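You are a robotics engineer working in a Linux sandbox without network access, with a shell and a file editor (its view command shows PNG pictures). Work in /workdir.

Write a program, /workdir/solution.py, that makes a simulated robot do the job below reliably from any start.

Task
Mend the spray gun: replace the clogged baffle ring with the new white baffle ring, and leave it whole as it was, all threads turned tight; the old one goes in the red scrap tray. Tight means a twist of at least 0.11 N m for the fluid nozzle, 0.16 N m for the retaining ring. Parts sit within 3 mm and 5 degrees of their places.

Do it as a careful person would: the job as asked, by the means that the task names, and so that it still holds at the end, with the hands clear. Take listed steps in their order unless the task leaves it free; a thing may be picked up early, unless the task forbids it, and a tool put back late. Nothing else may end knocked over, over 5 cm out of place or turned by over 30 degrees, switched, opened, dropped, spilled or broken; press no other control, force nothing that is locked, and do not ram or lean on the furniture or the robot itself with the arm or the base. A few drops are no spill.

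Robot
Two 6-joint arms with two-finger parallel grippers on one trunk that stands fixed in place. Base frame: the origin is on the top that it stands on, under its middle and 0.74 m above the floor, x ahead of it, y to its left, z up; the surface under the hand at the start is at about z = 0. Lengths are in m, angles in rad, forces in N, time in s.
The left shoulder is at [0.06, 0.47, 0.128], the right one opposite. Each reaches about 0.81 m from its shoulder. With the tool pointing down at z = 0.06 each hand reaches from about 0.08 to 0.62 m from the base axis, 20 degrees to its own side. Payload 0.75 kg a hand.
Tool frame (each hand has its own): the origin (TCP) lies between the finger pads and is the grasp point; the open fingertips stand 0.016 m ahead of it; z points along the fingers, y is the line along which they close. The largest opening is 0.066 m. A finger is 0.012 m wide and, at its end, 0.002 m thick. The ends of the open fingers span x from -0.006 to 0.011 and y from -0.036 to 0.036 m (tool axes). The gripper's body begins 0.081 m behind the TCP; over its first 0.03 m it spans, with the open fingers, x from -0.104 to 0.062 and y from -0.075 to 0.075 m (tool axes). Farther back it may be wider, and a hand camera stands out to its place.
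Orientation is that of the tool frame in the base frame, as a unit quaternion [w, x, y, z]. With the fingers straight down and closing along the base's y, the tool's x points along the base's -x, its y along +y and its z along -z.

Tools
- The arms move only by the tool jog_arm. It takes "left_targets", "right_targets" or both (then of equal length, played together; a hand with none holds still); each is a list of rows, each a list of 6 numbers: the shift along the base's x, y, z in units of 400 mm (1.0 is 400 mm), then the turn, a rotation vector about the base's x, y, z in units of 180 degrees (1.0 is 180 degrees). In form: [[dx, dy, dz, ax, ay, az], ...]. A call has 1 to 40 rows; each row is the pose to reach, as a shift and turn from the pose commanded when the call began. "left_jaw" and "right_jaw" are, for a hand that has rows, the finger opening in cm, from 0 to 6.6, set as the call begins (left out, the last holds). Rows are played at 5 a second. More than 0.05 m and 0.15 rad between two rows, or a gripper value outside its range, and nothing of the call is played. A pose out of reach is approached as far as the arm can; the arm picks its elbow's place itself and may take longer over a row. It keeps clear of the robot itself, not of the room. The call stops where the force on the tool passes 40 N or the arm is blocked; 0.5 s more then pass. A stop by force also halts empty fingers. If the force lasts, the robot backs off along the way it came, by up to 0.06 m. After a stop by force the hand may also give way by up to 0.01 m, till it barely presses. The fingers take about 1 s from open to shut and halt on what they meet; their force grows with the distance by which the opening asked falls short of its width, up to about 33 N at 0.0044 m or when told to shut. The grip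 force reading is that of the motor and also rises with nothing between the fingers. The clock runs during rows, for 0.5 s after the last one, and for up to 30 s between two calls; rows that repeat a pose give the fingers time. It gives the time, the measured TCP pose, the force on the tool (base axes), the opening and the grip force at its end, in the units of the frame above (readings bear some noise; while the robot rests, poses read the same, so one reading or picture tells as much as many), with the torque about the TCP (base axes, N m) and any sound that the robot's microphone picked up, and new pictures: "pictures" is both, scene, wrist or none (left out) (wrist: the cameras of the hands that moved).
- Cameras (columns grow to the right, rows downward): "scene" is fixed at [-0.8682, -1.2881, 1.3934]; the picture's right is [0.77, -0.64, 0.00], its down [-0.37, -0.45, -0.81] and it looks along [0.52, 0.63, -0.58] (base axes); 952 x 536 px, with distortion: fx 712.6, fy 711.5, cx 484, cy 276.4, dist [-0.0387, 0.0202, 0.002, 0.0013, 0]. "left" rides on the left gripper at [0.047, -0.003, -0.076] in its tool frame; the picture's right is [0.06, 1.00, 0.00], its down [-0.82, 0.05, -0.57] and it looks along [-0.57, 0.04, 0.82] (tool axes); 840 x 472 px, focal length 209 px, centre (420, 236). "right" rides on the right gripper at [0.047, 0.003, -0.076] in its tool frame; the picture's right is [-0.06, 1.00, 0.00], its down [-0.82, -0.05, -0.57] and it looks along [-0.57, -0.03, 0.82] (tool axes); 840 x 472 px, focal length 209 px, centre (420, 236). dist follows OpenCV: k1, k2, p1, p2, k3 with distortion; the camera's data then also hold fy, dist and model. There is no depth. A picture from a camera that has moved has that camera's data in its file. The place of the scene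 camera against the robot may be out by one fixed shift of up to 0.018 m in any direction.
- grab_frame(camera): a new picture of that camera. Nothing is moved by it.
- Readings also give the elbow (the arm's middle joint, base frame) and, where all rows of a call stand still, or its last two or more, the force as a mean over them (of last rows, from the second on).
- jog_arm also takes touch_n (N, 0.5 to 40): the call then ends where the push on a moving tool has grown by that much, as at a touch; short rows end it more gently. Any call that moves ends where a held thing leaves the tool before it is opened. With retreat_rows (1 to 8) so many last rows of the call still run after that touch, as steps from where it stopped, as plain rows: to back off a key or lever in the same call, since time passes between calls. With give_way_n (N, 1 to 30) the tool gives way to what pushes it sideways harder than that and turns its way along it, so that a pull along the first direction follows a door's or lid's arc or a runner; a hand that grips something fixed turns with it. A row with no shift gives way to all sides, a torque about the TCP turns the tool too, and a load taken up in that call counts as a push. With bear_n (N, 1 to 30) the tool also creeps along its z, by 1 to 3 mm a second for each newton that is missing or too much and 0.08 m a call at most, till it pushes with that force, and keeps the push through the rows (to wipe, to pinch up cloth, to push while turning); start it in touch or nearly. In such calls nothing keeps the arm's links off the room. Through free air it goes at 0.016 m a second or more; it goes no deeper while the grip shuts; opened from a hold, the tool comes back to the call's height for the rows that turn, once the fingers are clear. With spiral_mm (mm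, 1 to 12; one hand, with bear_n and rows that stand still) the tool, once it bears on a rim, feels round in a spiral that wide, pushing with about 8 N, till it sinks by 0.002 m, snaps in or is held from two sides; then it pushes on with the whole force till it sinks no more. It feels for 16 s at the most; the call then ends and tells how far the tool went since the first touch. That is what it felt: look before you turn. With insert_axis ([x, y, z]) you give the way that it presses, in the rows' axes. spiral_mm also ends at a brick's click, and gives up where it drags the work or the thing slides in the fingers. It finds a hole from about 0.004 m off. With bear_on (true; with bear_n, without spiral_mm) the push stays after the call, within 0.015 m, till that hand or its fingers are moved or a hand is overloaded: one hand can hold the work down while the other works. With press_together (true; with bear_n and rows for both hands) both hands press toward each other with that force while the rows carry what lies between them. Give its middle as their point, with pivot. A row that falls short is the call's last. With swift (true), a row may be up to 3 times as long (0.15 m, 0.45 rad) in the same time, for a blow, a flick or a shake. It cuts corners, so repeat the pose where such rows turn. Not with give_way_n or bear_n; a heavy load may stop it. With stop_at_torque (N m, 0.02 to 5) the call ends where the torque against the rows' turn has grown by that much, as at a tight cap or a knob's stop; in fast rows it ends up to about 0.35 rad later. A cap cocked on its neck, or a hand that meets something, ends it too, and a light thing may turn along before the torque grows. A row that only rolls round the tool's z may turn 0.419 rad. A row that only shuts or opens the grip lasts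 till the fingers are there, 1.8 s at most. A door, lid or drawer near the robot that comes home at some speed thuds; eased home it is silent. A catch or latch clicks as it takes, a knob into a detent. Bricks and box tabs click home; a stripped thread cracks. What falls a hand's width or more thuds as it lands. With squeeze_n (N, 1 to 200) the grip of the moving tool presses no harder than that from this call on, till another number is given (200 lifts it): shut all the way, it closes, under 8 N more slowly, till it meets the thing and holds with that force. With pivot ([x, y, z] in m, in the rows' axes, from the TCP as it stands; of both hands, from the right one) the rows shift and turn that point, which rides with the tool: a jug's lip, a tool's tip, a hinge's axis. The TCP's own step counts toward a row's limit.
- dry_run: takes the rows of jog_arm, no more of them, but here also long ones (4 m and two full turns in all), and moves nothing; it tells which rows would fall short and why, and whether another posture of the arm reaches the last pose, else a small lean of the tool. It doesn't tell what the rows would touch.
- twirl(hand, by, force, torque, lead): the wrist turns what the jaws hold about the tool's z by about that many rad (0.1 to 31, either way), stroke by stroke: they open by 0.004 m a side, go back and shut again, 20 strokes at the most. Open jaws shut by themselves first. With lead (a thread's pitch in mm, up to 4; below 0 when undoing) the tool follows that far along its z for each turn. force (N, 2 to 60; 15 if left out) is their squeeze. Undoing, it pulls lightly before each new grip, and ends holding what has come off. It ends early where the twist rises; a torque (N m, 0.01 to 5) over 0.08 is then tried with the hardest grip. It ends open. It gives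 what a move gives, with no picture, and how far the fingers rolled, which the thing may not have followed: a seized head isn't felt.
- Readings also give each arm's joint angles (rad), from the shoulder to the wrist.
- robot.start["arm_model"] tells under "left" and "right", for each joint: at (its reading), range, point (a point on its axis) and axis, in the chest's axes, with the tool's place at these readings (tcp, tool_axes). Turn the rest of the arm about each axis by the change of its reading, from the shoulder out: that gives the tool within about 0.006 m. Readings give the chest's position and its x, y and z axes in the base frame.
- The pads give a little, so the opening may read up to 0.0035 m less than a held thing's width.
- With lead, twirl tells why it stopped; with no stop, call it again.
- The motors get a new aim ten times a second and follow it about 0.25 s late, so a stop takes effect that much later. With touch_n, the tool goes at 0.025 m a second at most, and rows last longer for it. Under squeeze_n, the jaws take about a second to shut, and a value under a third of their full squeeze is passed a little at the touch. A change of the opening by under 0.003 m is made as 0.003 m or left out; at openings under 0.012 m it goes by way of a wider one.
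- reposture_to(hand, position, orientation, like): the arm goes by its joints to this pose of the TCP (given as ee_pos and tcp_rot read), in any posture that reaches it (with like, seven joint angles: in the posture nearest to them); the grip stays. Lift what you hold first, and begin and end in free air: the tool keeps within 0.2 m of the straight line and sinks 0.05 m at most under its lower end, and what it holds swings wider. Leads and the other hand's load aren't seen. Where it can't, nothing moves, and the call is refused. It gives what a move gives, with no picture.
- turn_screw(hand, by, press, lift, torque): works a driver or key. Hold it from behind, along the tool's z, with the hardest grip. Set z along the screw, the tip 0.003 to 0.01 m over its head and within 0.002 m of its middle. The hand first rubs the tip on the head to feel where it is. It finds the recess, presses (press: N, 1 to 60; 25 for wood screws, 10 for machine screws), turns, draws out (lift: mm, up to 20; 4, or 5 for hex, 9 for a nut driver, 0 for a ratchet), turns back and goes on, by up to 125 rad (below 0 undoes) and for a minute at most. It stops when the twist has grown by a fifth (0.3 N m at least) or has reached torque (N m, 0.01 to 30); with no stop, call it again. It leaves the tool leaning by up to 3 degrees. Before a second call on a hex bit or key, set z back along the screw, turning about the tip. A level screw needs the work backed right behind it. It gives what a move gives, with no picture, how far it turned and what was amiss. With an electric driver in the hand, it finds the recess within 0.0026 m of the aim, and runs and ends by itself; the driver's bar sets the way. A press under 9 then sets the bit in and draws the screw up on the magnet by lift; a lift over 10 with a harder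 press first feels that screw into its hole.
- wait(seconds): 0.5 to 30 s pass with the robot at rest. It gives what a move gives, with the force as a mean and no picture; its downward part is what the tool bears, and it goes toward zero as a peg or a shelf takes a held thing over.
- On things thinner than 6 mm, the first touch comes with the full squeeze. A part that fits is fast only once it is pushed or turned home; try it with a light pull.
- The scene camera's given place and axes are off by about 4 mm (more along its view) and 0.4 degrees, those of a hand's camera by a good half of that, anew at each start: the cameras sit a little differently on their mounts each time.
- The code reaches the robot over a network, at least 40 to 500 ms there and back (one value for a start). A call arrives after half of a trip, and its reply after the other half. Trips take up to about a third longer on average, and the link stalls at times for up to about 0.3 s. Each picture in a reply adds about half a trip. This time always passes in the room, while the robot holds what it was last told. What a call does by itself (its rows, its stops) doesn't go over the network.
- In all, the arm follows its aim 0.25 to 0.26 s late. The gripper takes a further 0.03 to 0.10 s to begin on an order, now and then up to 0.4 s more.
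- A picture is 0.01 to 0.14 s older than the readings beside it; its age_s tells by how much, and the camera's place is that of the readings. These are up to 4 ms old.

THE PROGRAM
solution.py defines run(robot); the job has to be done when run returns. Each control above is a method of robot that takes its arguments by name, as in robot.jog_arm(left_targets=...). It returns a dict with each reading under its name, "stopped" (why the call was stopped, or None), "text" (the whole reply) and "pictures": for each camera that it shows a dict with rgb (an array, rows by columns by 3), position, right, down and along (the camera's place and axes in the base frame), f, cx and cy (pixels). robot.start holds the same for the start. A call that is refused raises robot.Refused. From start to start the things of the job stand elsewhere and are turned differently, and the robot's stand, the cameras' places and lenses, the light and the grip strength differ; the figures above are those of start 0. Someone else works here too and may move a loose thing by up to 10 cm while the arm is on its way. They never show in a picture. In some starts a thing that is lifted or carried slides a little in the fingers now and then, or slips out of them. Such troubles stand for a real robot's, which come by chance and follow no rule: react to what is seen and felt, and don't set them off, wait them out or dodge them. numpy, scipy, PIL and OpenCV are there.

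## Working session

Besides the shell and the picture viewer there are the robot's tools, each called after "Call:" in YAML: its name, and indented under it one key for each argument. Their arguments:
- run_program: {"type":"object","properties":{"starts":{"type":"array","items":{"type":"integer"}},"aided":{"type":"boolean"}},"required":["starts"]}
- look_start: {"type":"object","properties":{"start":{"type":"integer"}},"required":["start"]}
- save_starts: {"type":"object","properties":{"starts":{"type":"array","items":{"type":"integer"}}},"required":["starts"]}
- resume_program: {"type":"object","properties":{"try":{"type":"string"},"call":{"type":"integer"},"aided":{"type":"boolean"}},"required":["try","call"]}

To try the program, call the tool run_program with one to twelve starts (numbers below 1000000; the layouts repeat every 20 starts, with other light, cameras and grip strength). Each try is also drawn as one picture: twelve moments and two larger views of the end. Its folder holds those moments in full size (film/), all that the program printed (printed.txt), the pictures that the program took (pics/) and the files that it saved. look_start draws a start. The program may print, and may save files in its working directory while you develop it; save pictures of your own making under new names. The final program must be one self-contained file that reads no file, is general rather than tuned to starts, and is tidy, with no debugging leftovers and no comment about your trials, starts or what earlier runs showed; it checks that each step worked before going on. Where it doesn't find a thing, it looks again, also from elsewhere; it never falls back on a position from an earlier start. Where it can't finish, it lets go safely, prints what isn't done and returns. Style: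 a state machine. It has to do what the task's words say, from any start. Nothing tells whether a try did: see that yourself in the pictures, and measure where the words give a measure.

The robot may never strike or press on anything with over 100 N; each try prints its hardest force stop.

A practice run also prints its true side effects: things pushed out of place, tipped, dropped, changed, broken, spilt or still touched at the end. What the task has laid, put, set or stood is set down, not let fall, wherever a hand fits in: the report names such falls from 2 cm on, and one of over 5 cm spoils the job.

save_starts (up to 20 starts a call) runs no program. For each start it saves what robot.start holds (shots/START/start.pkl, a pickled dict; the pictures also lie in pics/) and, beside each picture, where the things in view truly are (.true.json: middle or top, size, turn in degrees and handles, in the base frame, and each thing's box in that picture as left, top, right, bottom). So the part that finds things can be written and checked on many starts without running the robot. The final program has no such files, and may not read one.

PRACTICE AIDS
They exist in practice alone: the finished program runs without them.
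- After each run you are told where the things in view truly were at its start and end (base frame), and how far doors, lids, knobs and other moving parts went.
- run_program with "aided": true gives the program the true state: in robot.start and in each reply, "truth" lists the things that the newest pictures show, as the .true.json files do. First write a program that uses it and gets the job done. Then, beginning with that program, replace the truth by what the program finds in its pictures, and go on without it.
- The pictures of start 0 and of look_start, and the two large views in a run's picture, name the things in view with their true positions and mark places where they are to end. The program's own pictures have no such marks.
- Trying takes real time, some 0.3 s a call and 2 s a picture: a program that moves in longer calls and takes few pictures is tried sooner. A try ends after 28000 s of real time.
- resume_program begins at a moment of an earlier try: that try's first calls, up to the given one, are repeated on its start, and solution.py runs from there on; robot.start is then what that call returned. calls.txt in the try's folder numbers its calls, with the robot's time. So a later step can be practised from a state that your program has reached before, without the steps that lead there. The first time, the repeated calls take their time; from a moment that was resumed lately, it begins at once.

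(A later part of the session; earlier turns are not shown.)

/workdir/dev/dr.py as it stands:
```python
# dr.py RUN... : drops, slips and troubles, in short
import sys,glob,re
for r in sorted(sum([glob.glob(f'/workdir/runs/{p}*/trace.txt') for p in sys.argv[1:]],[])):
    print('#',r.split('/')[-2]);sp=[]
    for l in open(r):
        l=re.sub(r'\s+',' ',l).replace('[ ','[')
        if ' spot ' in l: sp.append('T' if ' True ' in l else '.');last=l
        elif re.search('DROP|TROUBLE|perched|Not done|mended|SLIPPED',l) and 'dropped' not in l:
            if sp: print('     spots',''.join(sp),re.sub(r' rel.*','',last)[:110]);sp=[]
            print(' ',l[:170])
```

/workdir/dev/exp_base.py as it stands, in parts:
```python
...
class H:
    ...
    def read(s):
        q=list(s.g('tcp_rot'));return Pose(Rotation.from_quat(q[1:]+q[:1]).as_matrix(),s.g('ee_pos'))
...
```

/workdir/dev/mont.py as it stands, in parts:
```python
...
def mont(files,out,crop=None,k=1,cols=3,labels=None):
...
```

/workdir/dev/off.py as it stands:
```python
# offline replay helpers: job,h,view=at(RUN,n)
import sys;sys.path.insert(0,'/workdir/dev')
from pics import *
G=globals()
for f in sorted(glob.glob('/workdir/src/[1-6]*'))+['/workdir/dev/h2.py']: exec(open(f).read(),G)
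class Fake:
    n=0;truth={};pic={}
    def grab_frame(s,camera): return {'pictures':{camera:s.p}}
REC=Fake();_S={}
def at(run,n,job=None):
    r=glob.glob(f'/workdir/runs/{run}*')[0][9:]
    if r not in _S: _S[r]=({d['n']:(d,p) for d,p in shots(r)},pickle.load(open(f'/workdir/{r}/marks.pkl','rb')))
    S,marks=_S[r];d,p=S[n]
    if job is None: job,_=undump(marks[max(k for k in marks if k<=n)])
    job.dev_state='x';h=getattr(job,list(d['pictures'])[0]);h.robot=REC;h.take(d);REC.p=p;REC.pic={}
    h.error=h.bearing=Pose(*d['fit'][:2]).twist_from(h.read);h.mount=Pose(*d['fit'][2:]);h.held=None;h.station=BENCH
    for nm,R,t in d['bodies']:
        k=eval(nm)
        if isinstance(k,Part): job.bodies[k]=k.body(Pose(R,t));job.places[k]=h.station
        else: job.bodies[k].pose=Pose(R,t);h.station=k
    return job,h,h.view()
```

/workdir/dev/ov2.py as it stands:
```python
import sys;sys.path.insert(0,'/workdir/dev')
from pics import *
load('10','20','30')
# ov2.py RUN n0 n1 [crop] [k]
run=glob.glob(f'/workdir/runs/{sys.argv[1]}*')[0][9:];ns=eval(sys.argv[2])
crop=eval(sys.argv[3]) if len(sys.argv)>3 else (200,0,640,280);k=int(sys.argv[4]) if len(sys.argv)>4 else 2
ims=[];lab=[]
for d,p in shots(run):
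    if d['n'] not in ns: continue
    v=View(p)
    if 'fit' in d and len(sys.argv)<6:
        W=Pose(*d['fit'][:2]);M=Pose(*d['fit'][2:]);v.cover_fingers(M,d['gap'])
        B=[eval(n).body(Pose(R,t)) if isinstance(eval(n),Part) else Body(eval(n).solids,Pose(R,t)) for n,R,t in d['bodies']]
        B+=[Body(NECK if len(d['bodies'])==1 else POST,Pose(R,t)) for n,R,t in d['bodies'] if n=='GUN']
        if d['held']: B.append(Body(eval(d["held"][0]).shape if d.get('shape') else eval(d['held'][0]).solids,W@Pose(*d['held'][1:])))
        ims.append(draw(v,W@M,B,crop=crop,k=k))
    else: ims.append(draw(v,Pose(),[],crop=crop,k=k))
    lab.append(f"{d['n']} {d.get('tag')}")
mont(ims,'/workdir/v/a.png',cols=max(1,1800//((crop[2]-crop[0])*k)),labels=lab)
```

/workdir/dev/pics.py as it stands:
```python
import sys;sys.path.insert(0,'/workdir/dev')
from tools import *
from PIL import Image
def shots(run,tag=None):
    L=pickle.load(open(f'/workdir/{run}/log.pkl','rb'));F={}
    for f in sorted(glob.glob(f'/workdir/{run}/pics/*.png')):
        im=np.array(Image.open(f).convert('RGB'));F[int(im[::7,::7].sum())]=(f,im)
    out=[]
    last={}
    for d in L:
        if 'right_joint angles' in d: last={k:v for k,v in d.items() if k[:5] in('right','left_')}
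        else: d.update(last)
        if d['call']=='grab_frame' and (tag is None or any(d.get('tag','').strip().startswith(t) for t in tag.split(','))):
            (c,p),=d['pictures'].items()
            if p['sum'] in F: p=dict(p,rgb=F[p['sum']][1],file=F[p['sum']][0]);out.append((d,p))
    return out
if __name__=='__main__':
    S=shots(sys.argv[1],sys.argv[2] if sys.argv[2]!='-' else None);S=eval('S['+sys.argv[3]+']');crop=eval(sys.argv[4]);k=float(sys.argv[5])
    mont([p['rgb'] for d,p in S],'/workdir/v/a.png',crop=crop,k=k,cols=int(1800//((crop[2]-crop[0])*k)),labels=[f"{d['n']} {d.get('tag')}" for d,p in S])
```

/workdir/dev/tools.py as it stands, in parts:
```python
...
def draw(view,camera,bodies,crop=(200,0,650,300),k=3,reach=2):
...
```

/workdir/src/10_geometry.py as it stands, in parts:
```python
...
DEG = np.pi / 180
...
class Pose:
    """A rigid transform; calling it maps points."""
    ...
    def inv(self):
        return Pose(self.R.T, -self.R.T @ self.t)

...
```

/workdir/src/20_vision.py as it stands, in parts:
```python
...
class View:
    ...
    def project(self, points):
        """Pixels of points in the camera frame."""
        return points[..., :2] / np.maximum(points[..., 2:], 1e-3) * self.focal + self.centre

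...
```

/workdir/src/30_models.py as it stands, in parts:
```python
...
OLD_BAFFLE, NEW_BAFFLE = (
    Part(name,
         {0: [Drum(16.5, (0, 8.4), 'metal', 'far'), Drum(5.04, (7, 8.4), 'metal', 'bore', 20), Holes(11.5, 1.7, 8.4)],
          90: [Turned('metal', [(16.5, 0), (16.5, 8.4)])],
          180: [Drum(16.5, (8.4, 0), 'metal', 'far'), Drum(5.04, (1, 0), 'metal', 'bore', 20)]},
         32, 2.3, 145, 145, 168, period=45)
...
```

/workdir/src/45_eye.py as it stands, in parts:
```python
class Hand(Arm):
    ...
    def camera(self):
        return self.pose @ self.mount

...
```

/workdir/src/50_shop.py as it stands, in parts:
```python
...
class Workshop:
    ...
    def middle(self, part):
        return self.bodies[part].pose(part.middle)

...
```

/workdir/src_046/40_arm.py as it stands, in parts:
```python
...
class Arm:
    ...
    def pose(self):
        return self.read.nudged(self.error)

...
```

View /workdir/v/a.png

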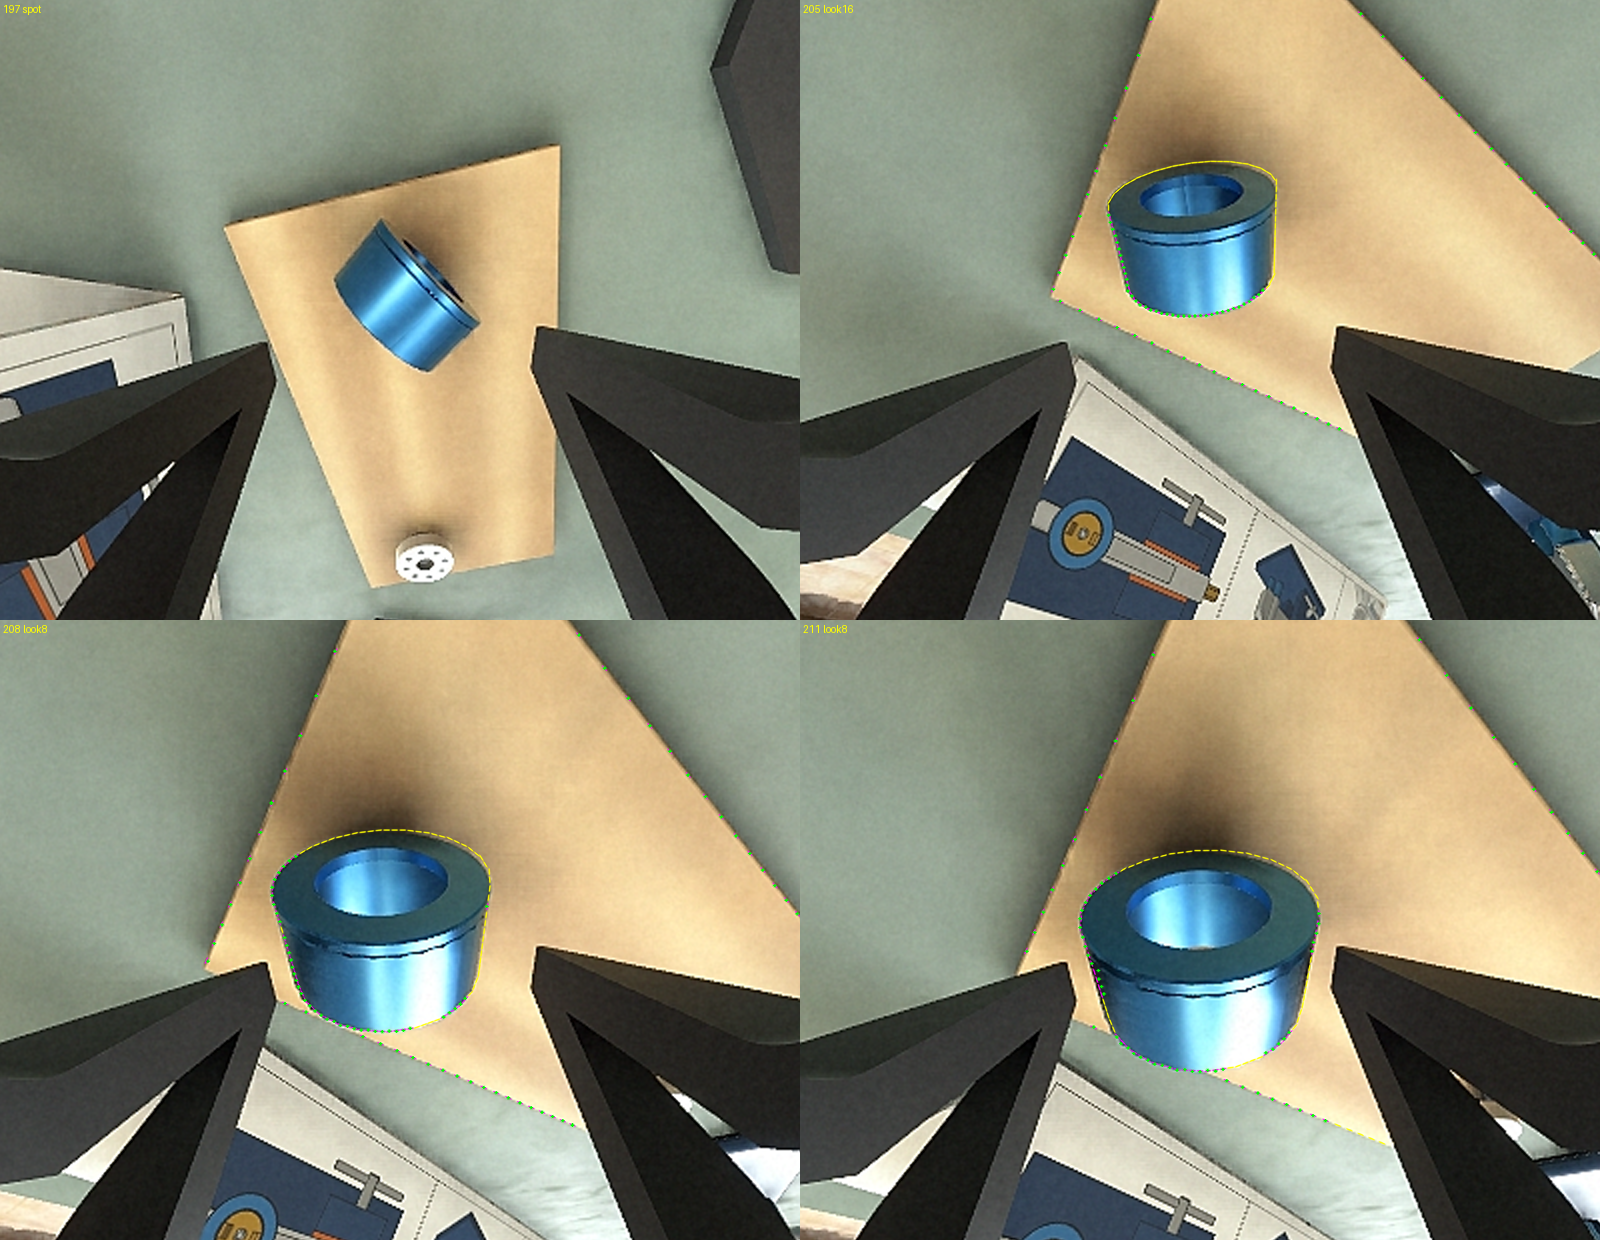

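```bash
cd /workdir; python3 dev/dr.py 053_start2022 | cut -c1-170 | head -24; grep -n 'spot' runs/053_start2022/trace.txt | sed -n 1,60p | cut -c1-175 | awk '$1>0' | head -45
```

```text
# 053_start2022
   273 DROP fluid nozzle [165. -110.5 236.8] 
   351 DROP clogged baffle ring [146.2 -76.7 225.1] 
   417 DROP white baffle ring [194.6 -105.5 243. ] 
     spots TT  439 r spot white baffle ring True [232.1 -151.1 12.2] t0 a0 true [233. -163.] z8 y-88 t0
   523 TROUBLE fit the nozzle : row 5 (right hand): the held thing left the tool; the commanded pose is no 
     spots TT  543 r spot fluid nozzle True [246.5 -239.1 16. ] t0 a0 true [246. -247.] z8 y-150 t0
   560 TROUBLE fit the nozzle : row 6 (right hand): the held thing left the tool; the commanded pose is no 
     spots TT  580 r spot fluid nozzle True [251.1 -234.8 16. ] t0 a0 true [251. -242.] z8 y-140 t0
   916 DROP retaining ring [244. -344.1 216.1] 
     spots .TTTT...  967 r spot retaining ring False [241.6 -346.6 204.6] t2 a-160 true [375. -499.] z0 y-156 t0
   981 perched retaining ring False [137.4 -67.9 181.2] t90 a30 true [375. -499.] z0 y-156 t0 15s 
     spots ................. 1071 l spot retaining ring False [241.6 -346.6 204.6] t2 a-160 true [375. -499.] z0 y-156 t0
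  1086 perched retaining ring False [148.2 -73.5 170.6] t140 a-30 true [375. -499.] z0 y-156 t0 14s 
  1086 TROUBLE fit the ring : the retaining ring is nowhere to be seen 
     spots .TTTT... 1135 r spot retaining ring False [241.6 -346.6 204.6] t2 a-160 true [375. -499.] z0 y-156 t0
  1149 perched retaining ring False [136.4 -64.9 175.2] t90 a-150 true [375. -499.] z0 y-156 t0 13s 
     spots ................. 1239 l spot retaining ring False [241.6 -346.6 204.6] t2 a-160 true [375. -499.] z0 y-156 t0
  1254 perched retaining ring False [146.9 -73.1 173.6] t140 a-30 true [375. -499.] z0 y-156 t0 14s 
  1254 TROUBLE fit the ring : the retaining ring is nowhere to be seen 
     spots .TTTT... 1303 r spot retaining ring False [241.6 -346.6 204.6] t2 a-160 true [375. -499.] z0 y-156 t0
  1317 perched retaining ring False [144.2 -71.7 174.3] t115 a-23 true [375. -499.] z0 y-156 t0 12s 
     spots ................. 1407 l spot retaining ring False [241.6 -346.6 204.6] t2 a-160 true [375. -499.] z0 y-156 t0
  1422 perched retaining ring False [139.7 -66. 167.4] t50 a13 true [375. -499.] z0 y-156 t0 11s 
160: 434 r spot white baffle ring True [ 232.6 -153.    12.2] t0 a0 true [ 233. -163.] z8 y-88 t0 rel[ 192.7 -105.   157.7] h-0 NEW6/38
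161: 439 r spot white baffle ring True [ 232.1 -151.1   12.2] t0 a0 true [ 233. -163.] z8 y-88 t0 rel[ 232.7 -153.1  100.9] h90 NEW2/60
198: 538 r spot fluid nozzle True [ 247.4 -240.8   16. ] t0 a0 true [ 246. -247.] z8 y-150 t0 rel[ 242.8 -240.5   97.2] h-0 NOZ15/44
199: 543 r spot fluid nozzle True [ 246.5 -239.1   16. ] t0 a0 true [ 246. -247.] z8 y-150 t0 rel[ 248.2 -241.2  100.8] h90 NOZ20/64
210: 575 r spot fluid nozzle True [ 252.3 -237.    16. ] t0 a0 true [ 251. -242.] z8 y-140 t0 rel[ 248.3 -239.7  101. ] h0 NOZ7/16
211: 580 r spot fluid nozzle True [ 251.1 -234.8   16. ] t0 a0 true [ 251. -242.] z8 y-140 t0 rel[ 252.4 -236.9  100.7] h90 NOZ13/45
291: 931 r spot retaining ring False [ 241.6 -346.6  204.6] t2 a-160 true [ 375. -499.] z0 y-156 t0 rel[ 241.3 -346.1  102.4] h0 RIN4/44
292: 936 r spot retaining ring True [ 369.3 -488.1   23.4] t90 a-45 true [ 375. -499.] z0 y-156 t0 rel[ 341.5 -346.9   99.2] h45 RIN6/83
293: 941 r spot retaining ring True [ 376.2 -499.3   10. ] t0 a0 true [ 375. -499.] z0 y-156 t0 rel[ 368.3 -407.2  102.4] h135 RIN4/96
294: 947 r spot retaining ring True [ 379.  -496.8   23.4] t90 a54 true [ 375. -499.] z0 y-156 t0 rel[ 376.7 -420.5   99.3] h-135 RIN6/70
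295: 952 r spot retaining ring True [ 373.5 -495.4   23.4] t90 a115 true [ 375. -499.] z0 y-156 t0 rel[ 378.6 -416.5   99.6] h-45 RIN0/96
296: 957 r spot retaining ring False [ 241.6 -346.6  204.6] t2 a-160 true [ 375. -499.] z0 y-156 t0 rel[ 242.4 -248.1   97.1] h-0 RIN5/54
297: 962 r spot retaining ring False [ 241.6 -346.6  204.6] t2 a-160 true [ 375. -499.] z0 y-156 t0 rel[ 341.4 -245.9   99.9] h45 RIN1/43
298: 967 r spot retaining ring False [ 241.6 -346.6  204.6] t2 a-160 true [ 375. -499.] z0 y-156 t0 rel[ 143.1 -246.3   99.4] h-0 RIN11/96
304: 985 r spot retaining ring False [ 241.6 -346.6  204.6] t2 a-160 true [ 375. -499.] z0 y-156 t0 rel[ 241.7 -146.8   99.2] h-0 RIN8/51
305: 990 r spot retaining ring False [ 241.6 -346.6  204.6] t2 a-160 true [ 375. -499.] z0 y-156 t0 rel[ 340.6 -147.1   97.6] h-0 RIN4/85
306: 995 r spot retaining ring False [ 241.6 -346.6  204.6] t2 a-160 true [ 375. -499.] z0 y-156 t0 rel[ 142.5 -147.3  160.3] h45 RIN2/71
307:1000 r spot retaining ring False [ 241.6 -346.6  204.6] t2 a-160 true [ 375. -499.] z0 y-156 t0 rel[242.8 -46.5  98.5] h-45 RIN0/6
308:1005 r spot retaining ring False [ 241.6 -346.6  204.6] t2 a-160 true [ 375. -499.] z0 y-156 t0 rel[339.1 -47.8  95.7] h-0 RIN5/33
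309:1010 r spot retaining ring False [ 241.6 -346.6  204.6] t2 a-160 true [ 375. -499.] z0 y-156 t0 rel[142.3 -47.8 241.9] h-0 RIN6/28
311:1021 l spot retaining ring False [ 241.6 -346.6  204.6] t2 a-160 true [ 375. -499.] z0 y-156 t0 rel[241.9  52.2 158.2] h0 RIN3/38
312:1026 l spot retaining ring False [ 241.6 -346.6  204.6] t2 a-160 true [ 375. -499.] z0 y-156 t0 rel[143.1  52.8 159.6] h-0 RIN0/17
313:1031 l spot retaining ring False [ 241.6 -346.6  204.6] t2 a-160 true [ 375. -499.] z0 y-156 t0 rel[341.   53.5  98.9] h-0 RIN0/44
314:1036 l spot retaining ring False [ 241.6 -346.6  204.6] t2 a-160 true [ 375. -499.] z0 y-156 t0 rel[241.6 152.4  98.8] h-0 RIN4/85
315:1041 l spot retaining ring False [ 241.6 -346.6  204.6] t2 a-160 true [ 375. -499.] z0 y-156 t0 rel[142.  152.9 102.5] h0 RIN6/62
316:1046 l spot retaining ring False [ 241.6 -346.6  204.6] t2 a-160 true [ 375. -499.] z0 y-156 t0 rel[341.8 152.4 101.9] h-0 RIN0/35
317:1051 l spot retaining ring False [ 241.6 -346.6  204.6] t2 a-160 true [ 375. -499.] z0 y-156 t0 rel[242.1 252.1  98.9] h-0 RIN0/38
318:1056 l spot retaining ring False [ 241.6 -346.6  204.6] t2 a-160 true [ 375. -499.] z0 y-156 t0 rel[142.3 253.7 102.6] h0 RIN8/81
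319:1061 l spot retaining ring False [ 241.6 -346.6  204.6] t2 a-160 true [ 375. -499.] z0 y-156 t0 rel[342.2 253.   95.7] h-0 RIN2/80
320:1066 l spot retaining ring False [ 241.6 -346.6  204.6] t2 a-160 true [ 375. -499.] z0 y-156 t0 rel[241.3 353.3 101.3] h-0 RIN3/96
321:1071 l spot retaining ring False [ 241.6 -346.6  204.6] t2 a-160 true [ 375. -499.] z0 y-156 t0 rel[341.9 352.8  99. ] h-0 RIN2/55
332:1099 r spot retaining ring False [ 241.6 -346.6  204.6] t2 a-160 true [ 375. -499.] z0 y-156 t0 rel[ 241.9 -347.5  102. ] h0 RIN3/44
333:1104 r spot retaining ring True [ 369.8 -488.4   23.4] t90 a-46 true [ 375. -499.] z0 y-156 t0 rel[ 342.4 -346.2   99.3] h45 RIN2/31
334:1109 r spot retaining ring True [ 376.2 -499.4   10. ] t0 a0 true [ 375. -499.] z0 y-156 t0 rel[ 369.7 -409.6  101.5] h135 RIN2/96
335:1115 r spot retaining ring True [ 379.3 -495.1   23.4] t90 a55 true [ 375. -499.] z0 y-156 t0 rel[ 376.2 -418.7   98.4] h-135 RIN6/68
336:1120 r spot retaining ring True [ 372.7 -495.    23.4] t90 a115 true [ 375. -499.] z0 y-156 t0 rel[ 378.8 -415.    99. ] h-45 RIN5/96
337:1125 r spot retaining ring False [ 241.6 -346.6  204.6] t2 a-160 true [ 375. -499.] z0 y-156 t0 rel[ 242.4 -247.1   98.3] h-0 RIN4/50
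338:1130 r spot retaining ring False [ 241.6 -346.6  204.6] t2 a-160 true [ 375. -499.] z0 y-156 t0 rel[ 342.4 -246.2  100.6] h45 RIN0/28
339:1135 r spot retaining ring False [ 241.6 -346.6  204.6] t2 a-160 true [ 375. -499.] z0 y-156 t0 rel[ 143.1 -246.3   99.9] h-0 RIN10/73
345:1153 r spot retaining ring False [ 241.6 -346.6  204.6] t2 a-160 true [ 375. -499.] z0 y-156 t0 rel[ 241.9 -145.2   97.6] h0 RIN1/23
346:1158 r spot retaining ring False [ 241.6 -346.6  204.6] t2 a-160 true [ 375. -499.] z0 y-156 t0 rel[ 341.3 -145.6   97.7] h0 RIN3/87
347:1163 r spot retaining ring False [ 241.6 -346.6  204.6] t2 a-160 true [ 375. -499.] z0 y-156 t0 rel[ 143.2 -147.4  158.9] h45 RIN5/43
348:1168 r spot retaining ring False [ 241.6 -346.6  204.6] t2 a-160 true [ 375. -499.] z0 y-156 t0 rel[241.3 -45.2  97.9] h-45 RIN0/4
349:1173 r spot retaining ring False [ 241.6 -346.6  204.6] t2 a-160 true [ 375. -499.] z0 y-156 t0 rel[341.3 -45.2  98. ] h-0 RIN0/38
350:1178 r spot retaining ring False [ 241.6 -346.6  204.6] t2 a-160 true [ 375. -499.] z0 y-156 t0 rel[142.8 -47.1 240.6] h0 RIN6/46
```

```bash
cd /workdir; python3 dev/ov2.py 053_start2022 '[936,941,947,952]' '(0,0,840,472)' 1
```

```text
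(no output)
```

View /workdir/v/a.png

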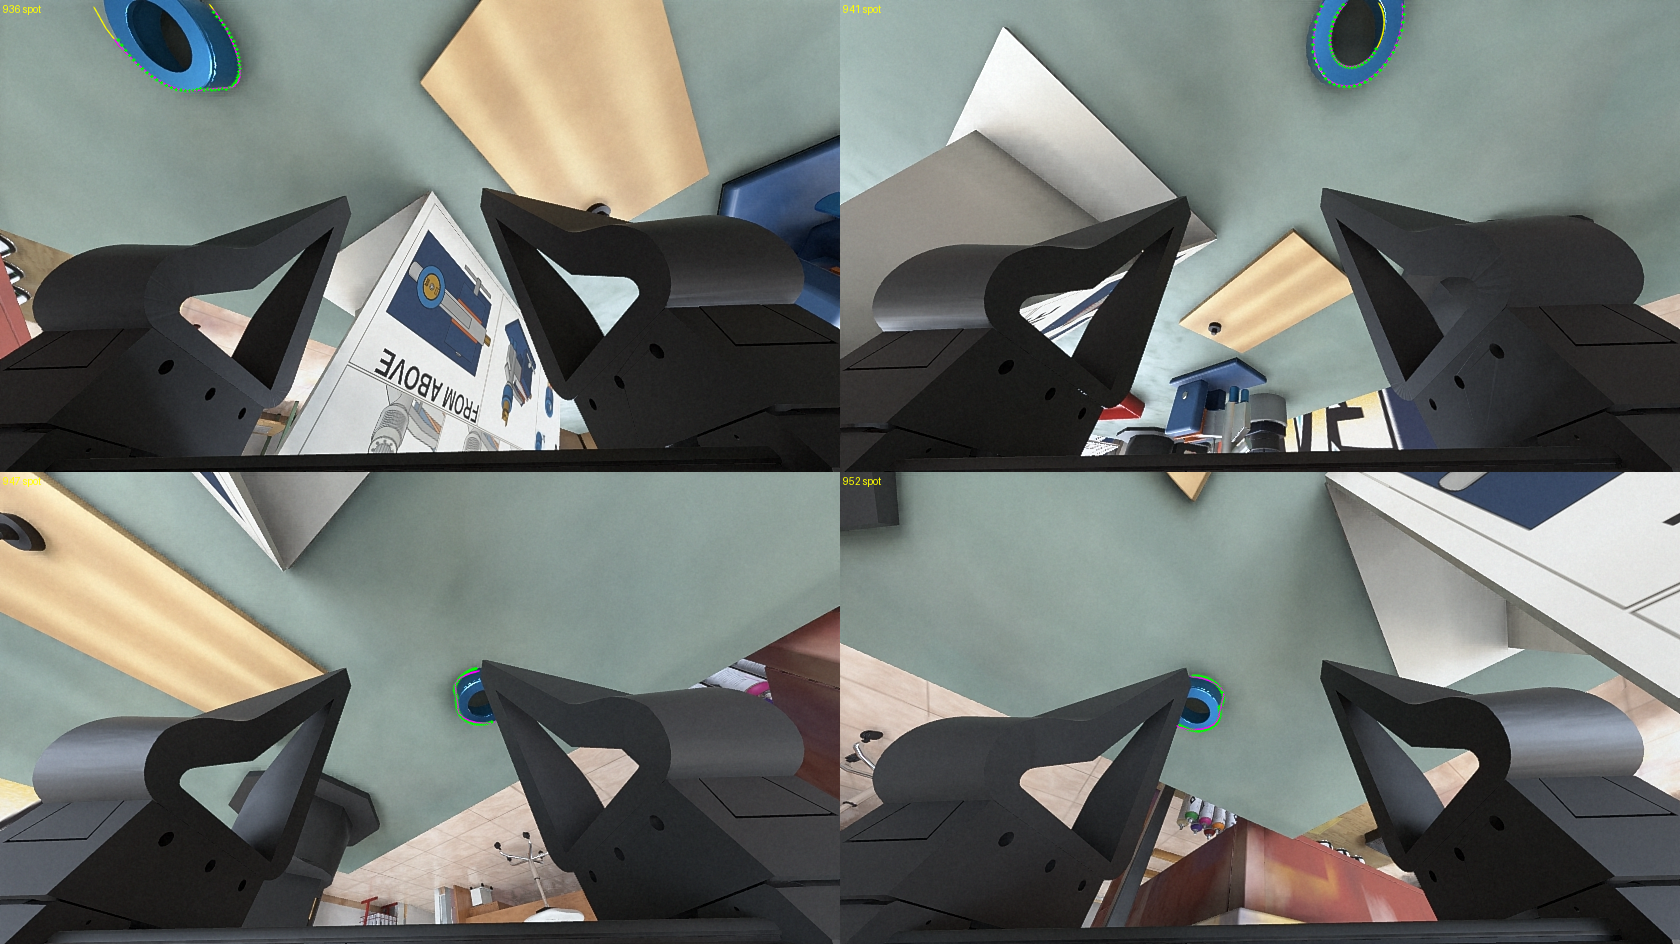

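```bash
cd /workdir; for s in 2043 2049 2039; do python3 dev/dr.py 053_start$s | cut -c1-150 | head -30; done; awk '$1>=457 && $1<=600' runs/053_start2043/trace.txt | grep -E 'spot.*True|perched|TROUBLE' | cut -c1-170
```

```text
# 053_start2043
   124 DROP retaining ring [214.9 27.3 204.5] 
   306 DROP fluid nozzle [233.7 -133.7 221.9] 
     spots TTTTTT  396 r spot fluid nozzle True [230.8 -223.4 16. ] t0 a0 true [229. -224.] z8 y-64 t0
   457 DROP white baffle ring [243.1 -64.8 240. ] 
     spots TTTTTT  599 r spot white baffle ring True [263. -246.5 12.2] t0 a0 true [262. -248.] z8 y159 t0
   629 TROUBLE fit the new baffle : row 8 (right hand): the held thing left the tool; the commanded pose is no 
     spots TT  648 r spot white baffle ring True [238.8 -186.3 12.2] t0 a0 true [239. -190.] z7 y121 t12
  1360 The spray gun is mended. 
# 053_start2049
   321 DROP white baffle ring [274.1 -224.7 186.8] 
     spots TTTTTTT  451 r spot white baffle ring True [265.7 -296.8 12.2] t0 a0 true [269. -297.] z8 y166 t0
   459 TROUBLE fit the new baffle : the white baffle ring is not where it was 
     spots TT  478 r spot white baffle ring True [256.4 -332.8 12.2] t0 a0 true [258. -334.] z8 y166 t0
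   566 DROP fluid nozzle [234.7 -203.3 238.1] 
     spots TT  585 r spot fluid nozzle True [236.9 -254.1 16. ] t0 a0 true [237. -255.] z8 y2 t0
   876 DROP air cap [221. -206.5 237.2] 
     spots TT  895 r spot air cap True [216.7 -250.6 24. ] t0 a0 true [217. -251.] z8 y-22 t0
  1194 TROUBLE fit the ring : the retaining ring does not go onto the gun 
  1440 TROUBLE tighten the ring : the right hand does not get around the retaining ring 
  1639 The spray gun is mended. 
# 053_start2039
   292 DROP clogged baffle ring [239.7 88.9 239.9] 
     spots TTTTTTT  375 l spot clogged baffle ring True [231.6 241.1 8.2] t0 a0 true [227. 233.] z4 y157 t0
  1048 The spray gun is mended. 
 457 TROUBLE fit the new baffle : dropped
 471 r spot white baffle ring True [ 249.7 -125.9    8.6] t164 a-89 true [ 245. -129.] z-2 y169 t162 rel[239.3 -64.7 158.5] h0 NEW14/46
 476 r spot white baffle ring True [ 245.7 -126.8    8.6] t164 a-86 true [ 245. -129.] z-2 y169 t162 rel[ 248.8 -126.4  102.8] h90 NEW1/43
 528 r spot white baffle ring True [ 265.2 -250.3   24.5] t90 a-50 true [ 264. -253.] z1 y-145 t90 rel[ 258.6 -242.1   98.8] h-0 NEW10/46
 533 r spot white baffle ring True [ 264.3 -251.5   24.5] t90 a-48 true [ 264. -253.] z1 y-145 t90 rel[ 264.2 -250.7   99.7] h90 NEW1/27
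 594 r spot white baffle ring True [ 263.4 -246.6   12.2] t0 a0 true [ 262. -248.] z8 y159 t0 rel[ 262.8 -247.3  100. ] h-0 NEW3/10
 599 r spot white baffle ring True [ 263.  -246.5   12.2] t0 a0 true [ 262. -248.] z8 y159 t0 rel[ 264.2 -245.8  100.4] h90 NEW14/53
```

```bash
cd /workdir; awk '$1>=321 && $1<=452' runs/053_start2049/trace.txt | grep -E 'spot.*True|perched|TROUBLE' | cut -c1-170; echo;  awk '$1>=292 && $1<=376' runs/053_start2039/trace.txt | grep -E 'spot.*True|perched|TROUBLE' | cut -c1-170
```

```text
 321 TROUBLE fit the new baffle : dropped
 336 r spot white baffle ring True [ 270.6 -223.2   18.7] t180 a-90 true [ 271. -223.] z14 y-104 t0 rel[ 270.2 -223.4  102.9] h0 NEW16/47
 341 r spot white baffle ring True [ 271.  -222.3   18.7] t180 a-90 true [ 271. -223.] z14 y-104 t0 rel[ 270.1 -222.9  100.7] h90 NEW17/49
 389 r spot white baffle ring True [ 272.1 -295.4   24.5] t90 a-30 true [ 272. -295.] z4 y62 t90 rel[ 268.  -300.1   99.7] h0 NEW13/47
 394 r spot white baffle ring True [ 271.6 -294.5   24.5] t90 a-28 true [ 272. -295.] z4 y62 t90 rel[ 273.1 -296.1  100.9] h90 NEW9/44
 441 r spot white baffle ring True [ 268.5 -296.8   12.2] t180 a-90 true [ 269. -297.] z8 y166 t0 rel[ 267.6 -299.4   99.3] h-0 NEW19/49
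 446 r spot white baffle ring True [ 267.5 -295.8   12.2] t0 a0 true [ 269. -297.] z8 y166 t0 rel[ 266.9 -297.8  100.9] h90 NEW20/43
 451 r spot white baffle ring True [ 265.7 -296.8   12.2] t0 a0 true [ 269. -297.] z8 y166 t0 rel[ 266.6 -295.9   99.1] h-180 NEW6/47

 292 TROUBLE scrap the old baffle : dropped
 306 l spot clogged baffle ring True [228.9  89.4   4.2] t180 a-95 true [224.  80.] z0 y-113 t0 rel[238.   86.8 158. ] h0 OLD12/37
 311 l spot clogged baffle ring True [223.7  88.3   4.2] t0 a0 true [224.  80.] z0 y-113 t0 rel[228.8 129.3 100.2] h91 OLD2/48
 317 l spot clogged baffle ring True [225.4  85.7   4.2] t180 a-85 true [224.  80.] z0 y-113 t0 rel[225.2 129.2 100.3] h-134 OLD3/47
 322 l spot clogged baffle ring True [225.   87.    4.2] t180 a-90 true [224.  80.] z0 y-113 t0 rel[225.2 125.9  98.8] h-45 OLD1/47
 364 l spot clogged baffle ring True [230.7 243.1   8.2] t180 a-90 true [227. 233.] z4 y157 t0 rel[228.2 240.9 102.8] h0 OLD9/45
 369 l spot clogged baffle ring True [231.2 243.5   8.2] t0 a0 true [227. 233.] z4 y157 t0 rel[231.  242.8  97.2] h90 OLD26/52
 375 l spot clogged baffle ring True [231.6 241.1   8.2] t0 a0 true [227. 233.] z4 y157 t0 rel[231.2 243.8 100.6] h180 OLD9/48
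```

```bash
cd /workdir; grep -H 'spot white baffle ring True' runs/0[45]*/trace.txt | grep ' true ' | sed 's/runs.//;s/.trace.txt//' | cut -c1-130 | awk '{print}' | head -70; cat dev/t17.py
```

```text
046_start2008: 390 r spot white baffle ring True [ 230.  -200.7   18.7] t0 a0 true [ 235. -205.] z14 y-80 t0 rel[ 230.2 -196.1  10
046_start2008: 395 r spot white baffle ring True [ 229.1 -199.1   18.7] t0 a0 true [ 235. -205.] z14 y-80 t0 rel[ 231.7 -201.8   9
046_start2010: 811 r spot white baffle ring True [ 234.8 -192.5    4.2] t0 a0 true [ 233. -205.] z-1 y-91 t15 rel[ 243.4 -153.1  2
046_start2010: 815 r spot white baffle ring True [ 234.  -190.1    4.2] t0 a0 true [ 233. -205.] z-1 y-91 t15 rel[ 235.2 -193.   1
046_start2010: 836 r spot white baffle ring True [ 233.6 -199.4    4.2] t0 a0 true [ 233. -205.] z-1 y-91 t15 rel[ 234.4 -190.1  1
046_start2010: 841 r spot white baffle ring True [ 233.3 -201.1    4.2] t0 a0 true [ 233. -205.] z-1 y-91 t15 rel[ 233.5 -239.3   
046_start2010: 863 r spot white baffle ring True [ 234.1 -199.2    4.2] t0 a0 true [ 233. -205.] z-1 y-91 t15 rel[ 233.6 -201.7  1
046_start2010: 868 r spot white baffle ring True [ 233.1 -201.2    4.2] t0 a0 true [ 233. -205.] z-1 y-91 t15 rel[ 234.4 -238.6   
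046_start2010: 890 r spot white baffle ring True [ 233.3 -199.6    4.2] t0 a0 true [ 233. -205.] z-1 y-91 t15 rel[ 233.3 -201.4  1
046_start2010: 895 r spot white baffle ring True [ 232.8 -201.4    4.2] t0 a0 true [ 233. -205.] z-1 y-91 t15 rel[ 233.3 -239.8   
046_start2010: 917 r spot white baffle ring True [ 234.2 -199.5    4.2] t0 a0 true [ 233. -205.] z-1 y-91 t15 rel[ 232.1 -201.5  1
046_start2010: 922 r spot white baffle ring True [ 232.6 -200.9    4.2] t0 a0 true [ 233. -205.] z-1 y-91 t15 rel[ 234.2 -238.8   
050_start2010: 836 r spot white baffle ring True [ 233.8 -199.5    4.2] t0 a0 true [ 233. -205.] z-1 y-91 t15 rel[ 233.7 -189.   1
050_start2010: 841 r spot white baffle ring True [ 233.6 -200.8    4.2] t0 a0 true [ 233. -205.] z-1 y-91 t15 rel[ 233.8 -238.8   
050_start2010: 868 r spot white baffle ring True [ 233.  -199.8    4.2] t0 a0 true [ 233. -205.] z-1 y-91 t15 rel[ 234.7 -190.1  1
050_start2010: 873 r spot white baffle ring True [ 232.7 -201.1    4.2] t0 a0 true [ 233. -205.] z-1 y-91 t15 rel[ 232.8 -239.3   
050_start2010: 900 r spot white baffle ring True [ 233.3 -199.5    4.2] t0 a0 true [ 233. -205.] z-1 y-91 t15 rel[ 233.9 -190.7  1
050_start2010: 905 r spot white baffle ring True [ 233.1 -200.8    4.2] t0 a0 true [ 233. -205.] z-1 y-91 t15 rel[ 233.3 -238.9   
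050_start2010: 911 r spot white baffle ring True [ 236.  -207.     4.2] t0 a0 true [ 233. -205.] z-1 y-91 t15 rel[ 135.4 -191.3  1
050_start2010: 916 r spot white baffle ring True [ 236.5 -199.2    4.2] t0 a0 true [ 233. -205.] z-1 y-91 t15 rel[ 235.6 -246.9  1
050_start2010: 921 r spot white baffle ring True [ 238.6 -201.2    8.6] t16 a84 true [ 233. -205.] z-1 y-91 t15 rel[ 235.  -290.9 
050_start2010: 926 r spot white baffle ring True [ 233.3 -201.3    4.2] t0 a0 true [ 233. -205.] z-1 y-91 t15 rel[ 239.1 -242.2   
050_start2010: 936 r spot white baffle ring True [307.7 -89.6  26. ] t90 a161 true [ 233. -205.] z-1 y-91 t15 rel[ 332.1 -189.4  1
050_start2010: 947 r spot white baffle ring True [ 244.2 -202.4    4.2] t0 a0 true [ 233. -205.] z-1 y-91 t15 rel[ 134.8 -290.8   
050_start2010: 952 r spot white baffle ring True [ 232.3 -201.1    4.2] t0 a0 true [ 233. -205.] z-1 y-91 t15 rel[ 243.8 -241.9   
050_start2010: 962 r spot white baffle ring True [ 237.4 -201.3    8.6] t164 a-82 true [ 233. -205.] z-1 y-91 t15 rel[ 333.7 -289.
050_start2010: 967 r spot white baffle ring True [ 232.7 -201.5    4.2] t0 a0 true [ 233. -205.] z-1 y-91 t15 rel[ 237.4 -241.4   
050_start2010: 972 r spot white baffle ring True [ 235.4 -203.1    4.2] t0 a0 true [ 233. -205.] z-1 y-91 t15 rel[ 234.  -240.6  1
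050_start2010:1074 l spot white baffle ring True [185.6 562.8   4.2] t0 a0 true [ 233. -205.] z-1 y-91 t15 rel[235.1 408.9 100.6] 
050_start2010:1079 l spot white baffle ring True [346.7 567.1   4.2] t0 a0 true [ 233. -205.] z-1 y-91 t15 rel[334.9 411.4  99.2] 
050_start2010:1128 r spot white baffle ring True [ 233.9 -199.3    4.2] t0 a0 true [ 233. -205.] z-1 y-91 t15 rel[ 234.1 -189.6  1
050_start2010:1133 r spot white baffle ring True [ 233.2 -201.5    4.2] t0 a0 true [ 233. -205.] z-1 y-91 t15 rel[ 234.5 -238.7  1
050_start2010:1139 r spot white baffle ring True [ 232.3 -207.3    8.6] t16 a87 true [ 233. -205.] z-1 y-91 t15 rel[ 133.3 -189.8 
050_start2010:1144 r spot white baffle ring True [ 237.  -198.3    4.2] t0 a0 true [ 233. -205.] z-1 y-91 t15 rel[ 233.6 -246.7  1
050_start2010:1149 r spot white baffle ring True [ 240.  -197.3    8.6] t16 a-131 true [ 233. -205.] z-1 y-91 t15 rel[ 234.4 -290.
050_start2010:1154 r spot white baffle ring True [ 236.  -204.     8.6] t16 a134 true [ 233. -205.] z-1 y-91 t15 rel[ 239.1 -237.9
050_start2010:1164 r spot white baffle ring True [308.9 -88.5  26. ] t90 a-20 true [ 233. -205.] z-1 y-91 t15 rel[ 333.9 -189.2   
050_start2010:1175 r spot white baffle ring True [ 244.3 -201.9    4.2] t0 a0 true [ 233. -205.] z-1 y-91 t15 rel[ 134.8 -290.3   
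050_start2010:1180 r spot white baffle ring True [ 233.1 -200.8    4.2] t0 a0 true [ 233. -205.] z-1 y-91 t15 rel[ 244.  -241.8   
050_start2010:1190 r spot white baffle ring True [ 236.2 -201.2    8.6] t16 a94 true [ 233. -205.] z-1 y-91 t15 rel[ 332.8 -291.2 
050_start2010:1195 r spot white baffle ring True [ 233.9 -204.8    8.6] t16 a88 true [ 233. -205.] z-1 y-91 t15 rel[ 237.7 -241.  
050_start2010:1297 l spot white baffle ring True [176.6 571.8  16.5] t90 a177 true [ 233. -205.] z-1 y-91 t15 rel[234.4 410.3 101.
050_start2010:1302 l spot white baffle ring True [301.3 571.9   4.2] t0 a0 true [ 233. -205.] z-1 y-91 t15 rel[333.8 409.6  99.5] 
050_start2010:1350 r spot white baffle ring True [ 233.8 -199.3    4.2] t0 a0 true [ 233. -205.] z-1 y-91 t15 rel[ 235.  -189.5  1
050_start2010:1355 r spot white baffle ring True [ 233.2 -201.3    4.2] t0 a0 true [ 233. -205.] z-1 y-91 t15 rel[ 233.8 -238.4   
050_start2010:1361 r spot white baffle ring True [ 235.4 -207.4    4.2] t0 a0 true [ 233. -205.] z-1 y-91 t15 rel[ 134.  -190.7  1
050_start2010:1366 r spot white baffle ring True [ 236.9 -198.7    4.2] t0 a0 true [ 233. -205.] z-1 y-91 t15 rel[ 235.5 -247.5   
050_start2010:1371 r spot white baffle ring True [ 239.4 -197.4    8.6] t16 a-137 true [ 233. -205.] z-1 y-91 t15 rel[ 234.4 -289.
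050_start2010:1376 r spot white baffle ring True [ 234.2 -204.1    8.6] t16 a93 true [ 233. -205.] z-1 y-91 t15 rel[ 240.6 -238.8 
050_start2010:1386 r spot white baffle ring True [310.3 -82.1  16.5] t90 a-20 true [ 233. -205.] z-1 y-91 t15 rel[ 334.  -189.6   
050_start2010:1397 r spot white baffle ring True [ 244.3 -201.8    4.2] t0 a0 true [ 233. -205.] z-1 y-91 t15 rel[ 134.6 -290.5   
050_start2010:1402 r spot white baffle ring True [ 232.9 -200.6    4.2] t0 a0 true [ 233. -205.] z-1 y-91 t15 rel[ 244.1 -240.7   
050_start2010:1412 r spot white baffle ring True [ 236.5 -201.7    8.6] t16 a94 true [ 233. -205.] z-1 y-91 t15 rel[ 333.5 -289.6 
050_start2010:1417 r spot white baffle ring True [ 232.8 -201.     4.2] t0 a0 true [ 233. -205.] z-1 y-91 t15 rel[ 237.9 -240.9   
050_start2010:1518 l spot white baffle ring True [213.1 561.8   4.2] t0 a0 true [ 233. -205.] z-1 y-91 t15 rel[233.7 409.6 100.6] 
050_start2010:1523 l spot white baffle ring True [357.  565.6   4.2] t0 a0 true [ 233. -205.] z-1 y-91 t15 rel[334.2 410.1 100.3] 
052_start2010: 836 r spot white baffle ring True [ 233.9 -199.8    4.2] t0 a0 true [ 233. -205.] z-1 y-91 t15 rel[ 233.8 -191.   1
052_start2010: 841 r spot white baffle ring True [ 233.8 -204.2    8.6] t16 a88 true [ 233. -205.] z-1 y-91 t15 rel[ 233.  -239.1 
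053_start2022: 434 r spot white baffle ring True [ 232.6 -153.    12.2] t0 a0 true [ 233. -163.] z8 y-88 t0 rel[ 192.7 -105.   157
053_start2022: 439 r spot white baffle ring True [ 232.1 -151.1   12.2] t0 a0 true [ 233. -163.] z8 y-88 t0 rel[ 232.7 -153.1  100
053_start2030: 484 r spot white baffle ring True [ 222.7 -257.7   18.7] t180 a-90 true [ 220. -261.] z14 y-72 t0 rel[ 220.8 -257. 
053_start2030: 489 r spot white baffle ring True [ 219.7 -259.3   18.7] t0 a0 true [ 220. -261.] z14 y-72 t0 rel[ 222.1 -257.7   9
053_start2030: 495 r spot white baffle ring True [ 220.6 -259.5   18.7] t180 a-90 true [ 220. -261.] z14 y-72 t0 rel[ 220.3 -259.1
053_start2030: 500 r spot white baffle ring True [ 221.8 -258.6   18.7] t0 a0 true [ 220. -261.] z14 y-72 t0 rel[ 220.4 -260.1  10
053_start2030: 505 r spot white baffle ring True [ 225.7 -260.4   18.7] t0 a0 true [ 220. -261.] z14 y-72 t0 rel[ 221.  -359.1  10
053_start2030: 510 r spot white baffle ring True [ 219.9 -260.    18.7] t0 a0 true [ 220. -261.] z14 y-72 t0 rel[ 225.7 -261.4   9
053_start2041: 410 r spot white baffle ring True [ 170.1 -203.6   18.7] t0 a0 true [ 169. -202.] z14 y-51 t0 rel[ 176.4 -177.8   9
053_start2041: 415 r spot white baffle ring True [ 168.4 -202.    18.7] t0 a0 true [ 169. -202.] z14 y-51 t0 rel[ 169.5 -203.1   9
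053_start2043: 471 r spot white baffle ring True [ 249.7 -125.9    8.6] t164 a-89 true [ 245. -129.] z-2 y169 t162 rel[239.3 -64.7
053_start2043: 476 r spot white baffle ring True [ 245.7 -126.8    8.6] t164 a-86 true [ 245. -129.] z-2 y169 t162 rel[ 248.8 -126
# t17.py : the real spot(near) on recorded views of the nozzle
import sys;sys.path.insert(0,'/workdir/dev')
from pics import *
from multiprocessing import Pool
G=globals()
for f in sorted(glob.glob('/workdir/src/[1-6]*'))+['/workdir/dev/h2.py']: exec(open(f).read(),G)
class Fake:
    n=0;truth={};pic={}
    def grab_frame(s,camera): return {'pictures':{camera:s.p}}
REC=Fake()
N=pickle.load(open('/workdir/v/noz.pkl','rb'))
def work(r):
    ns={x['n']:x for x in N if x['run']==r};marks=pickle.load(open(f'/workdir/{r}/marks.pkl','rb'));out=[]
    for d,p in shots(r):
        if d['n'] in ns:
            x=ns[d['n']];job,_=undump(marks[max(k for k in marks if k<=d['n'])]);job.bodies[BENCH]=Body([],Pose())
            h=getattr(job,list(d['pictures'])[0]);h.robot=REC;h.take(d);REC.p=p;REC.pic={}
            h.error=h.bearing=Pose(*d['fit'][:2]).twist_from(h.read);h.mount=Pose(*d['fit'][2:]);h.held=None;h.station=BENCH
            for nm,R,t in d['bodies']:
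                k=eval(nm);job.bodies[k].pose=Pose(R,t)
            job.note(NOZZLE,None,Pose(t=x['c']));job.level(h,h.view());ok=_spot(job,h,NOZZLE,True);P=job.bodies[NOZZLE].pose
            out.append((r[5:],d['n'],x['T'],round(NOZZLE.posture(P)/DEG) if ok else -1,np.linalg.norm((job.middle(NOZZLE)-x['c'])[:2])/MM,x['dist']/MM,d['tag']))
    return out
R=sum(Pool(2).map(work,sorted({x['run'] for x in N})),[])
for T in (0,90,119): print(T,[sum(x[2]==T and x[3]==k and (k<0 or x[4]<20) for x in R) for k in (0,90,119,-1)],'far',sum(x[2]==T and x[3]>=0 and x[4]>=20 for x in R))
print([(x[0][:3],x[1],x[2],x[3],round(x[4]),round(x[5])) for x in R if x[3]<0 or x[4]>=20 or (x[2]==0)!=(x[3]==0)])
```

```bash
cd /workdir; cat > dev/t19.py <<'E'
# t19.py : crops of the white baffle in spot views
exec(open('/workdir/dev/off.py').read())
L=[('053_start2049',336),('053_start2049',341),('053_start2049',441),('053_start2049',446),('053_start2030',484),('053_start2030',489),('053_start2030',495),('053_start2043',471),('053_start2043',476),('053_start2043',594),('053_start2022',434),('053_start2041',410)]
ims=[];lab=[]
for r,n in L:
    job,h,v=at(r,n);b=job.bodies[NEW_BAFFLE];c=v.project(h.camera.inv()(job.middle(NEW_BAFFLE))).astype(int)
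    ims.append(draw(v,Pose(),[],crop=(c[0]-35,c[1]-35,c[0]+35,c[1]+35),k=4));lab.append(f'{r[-4:]} {n} t{b.pose.tilt/DEG:.0f}')
mont(ims,'/workdir/v/a.png',cols=6,labels=lab)
E
python3 dev/t19.py
```

```text
(no output)
```

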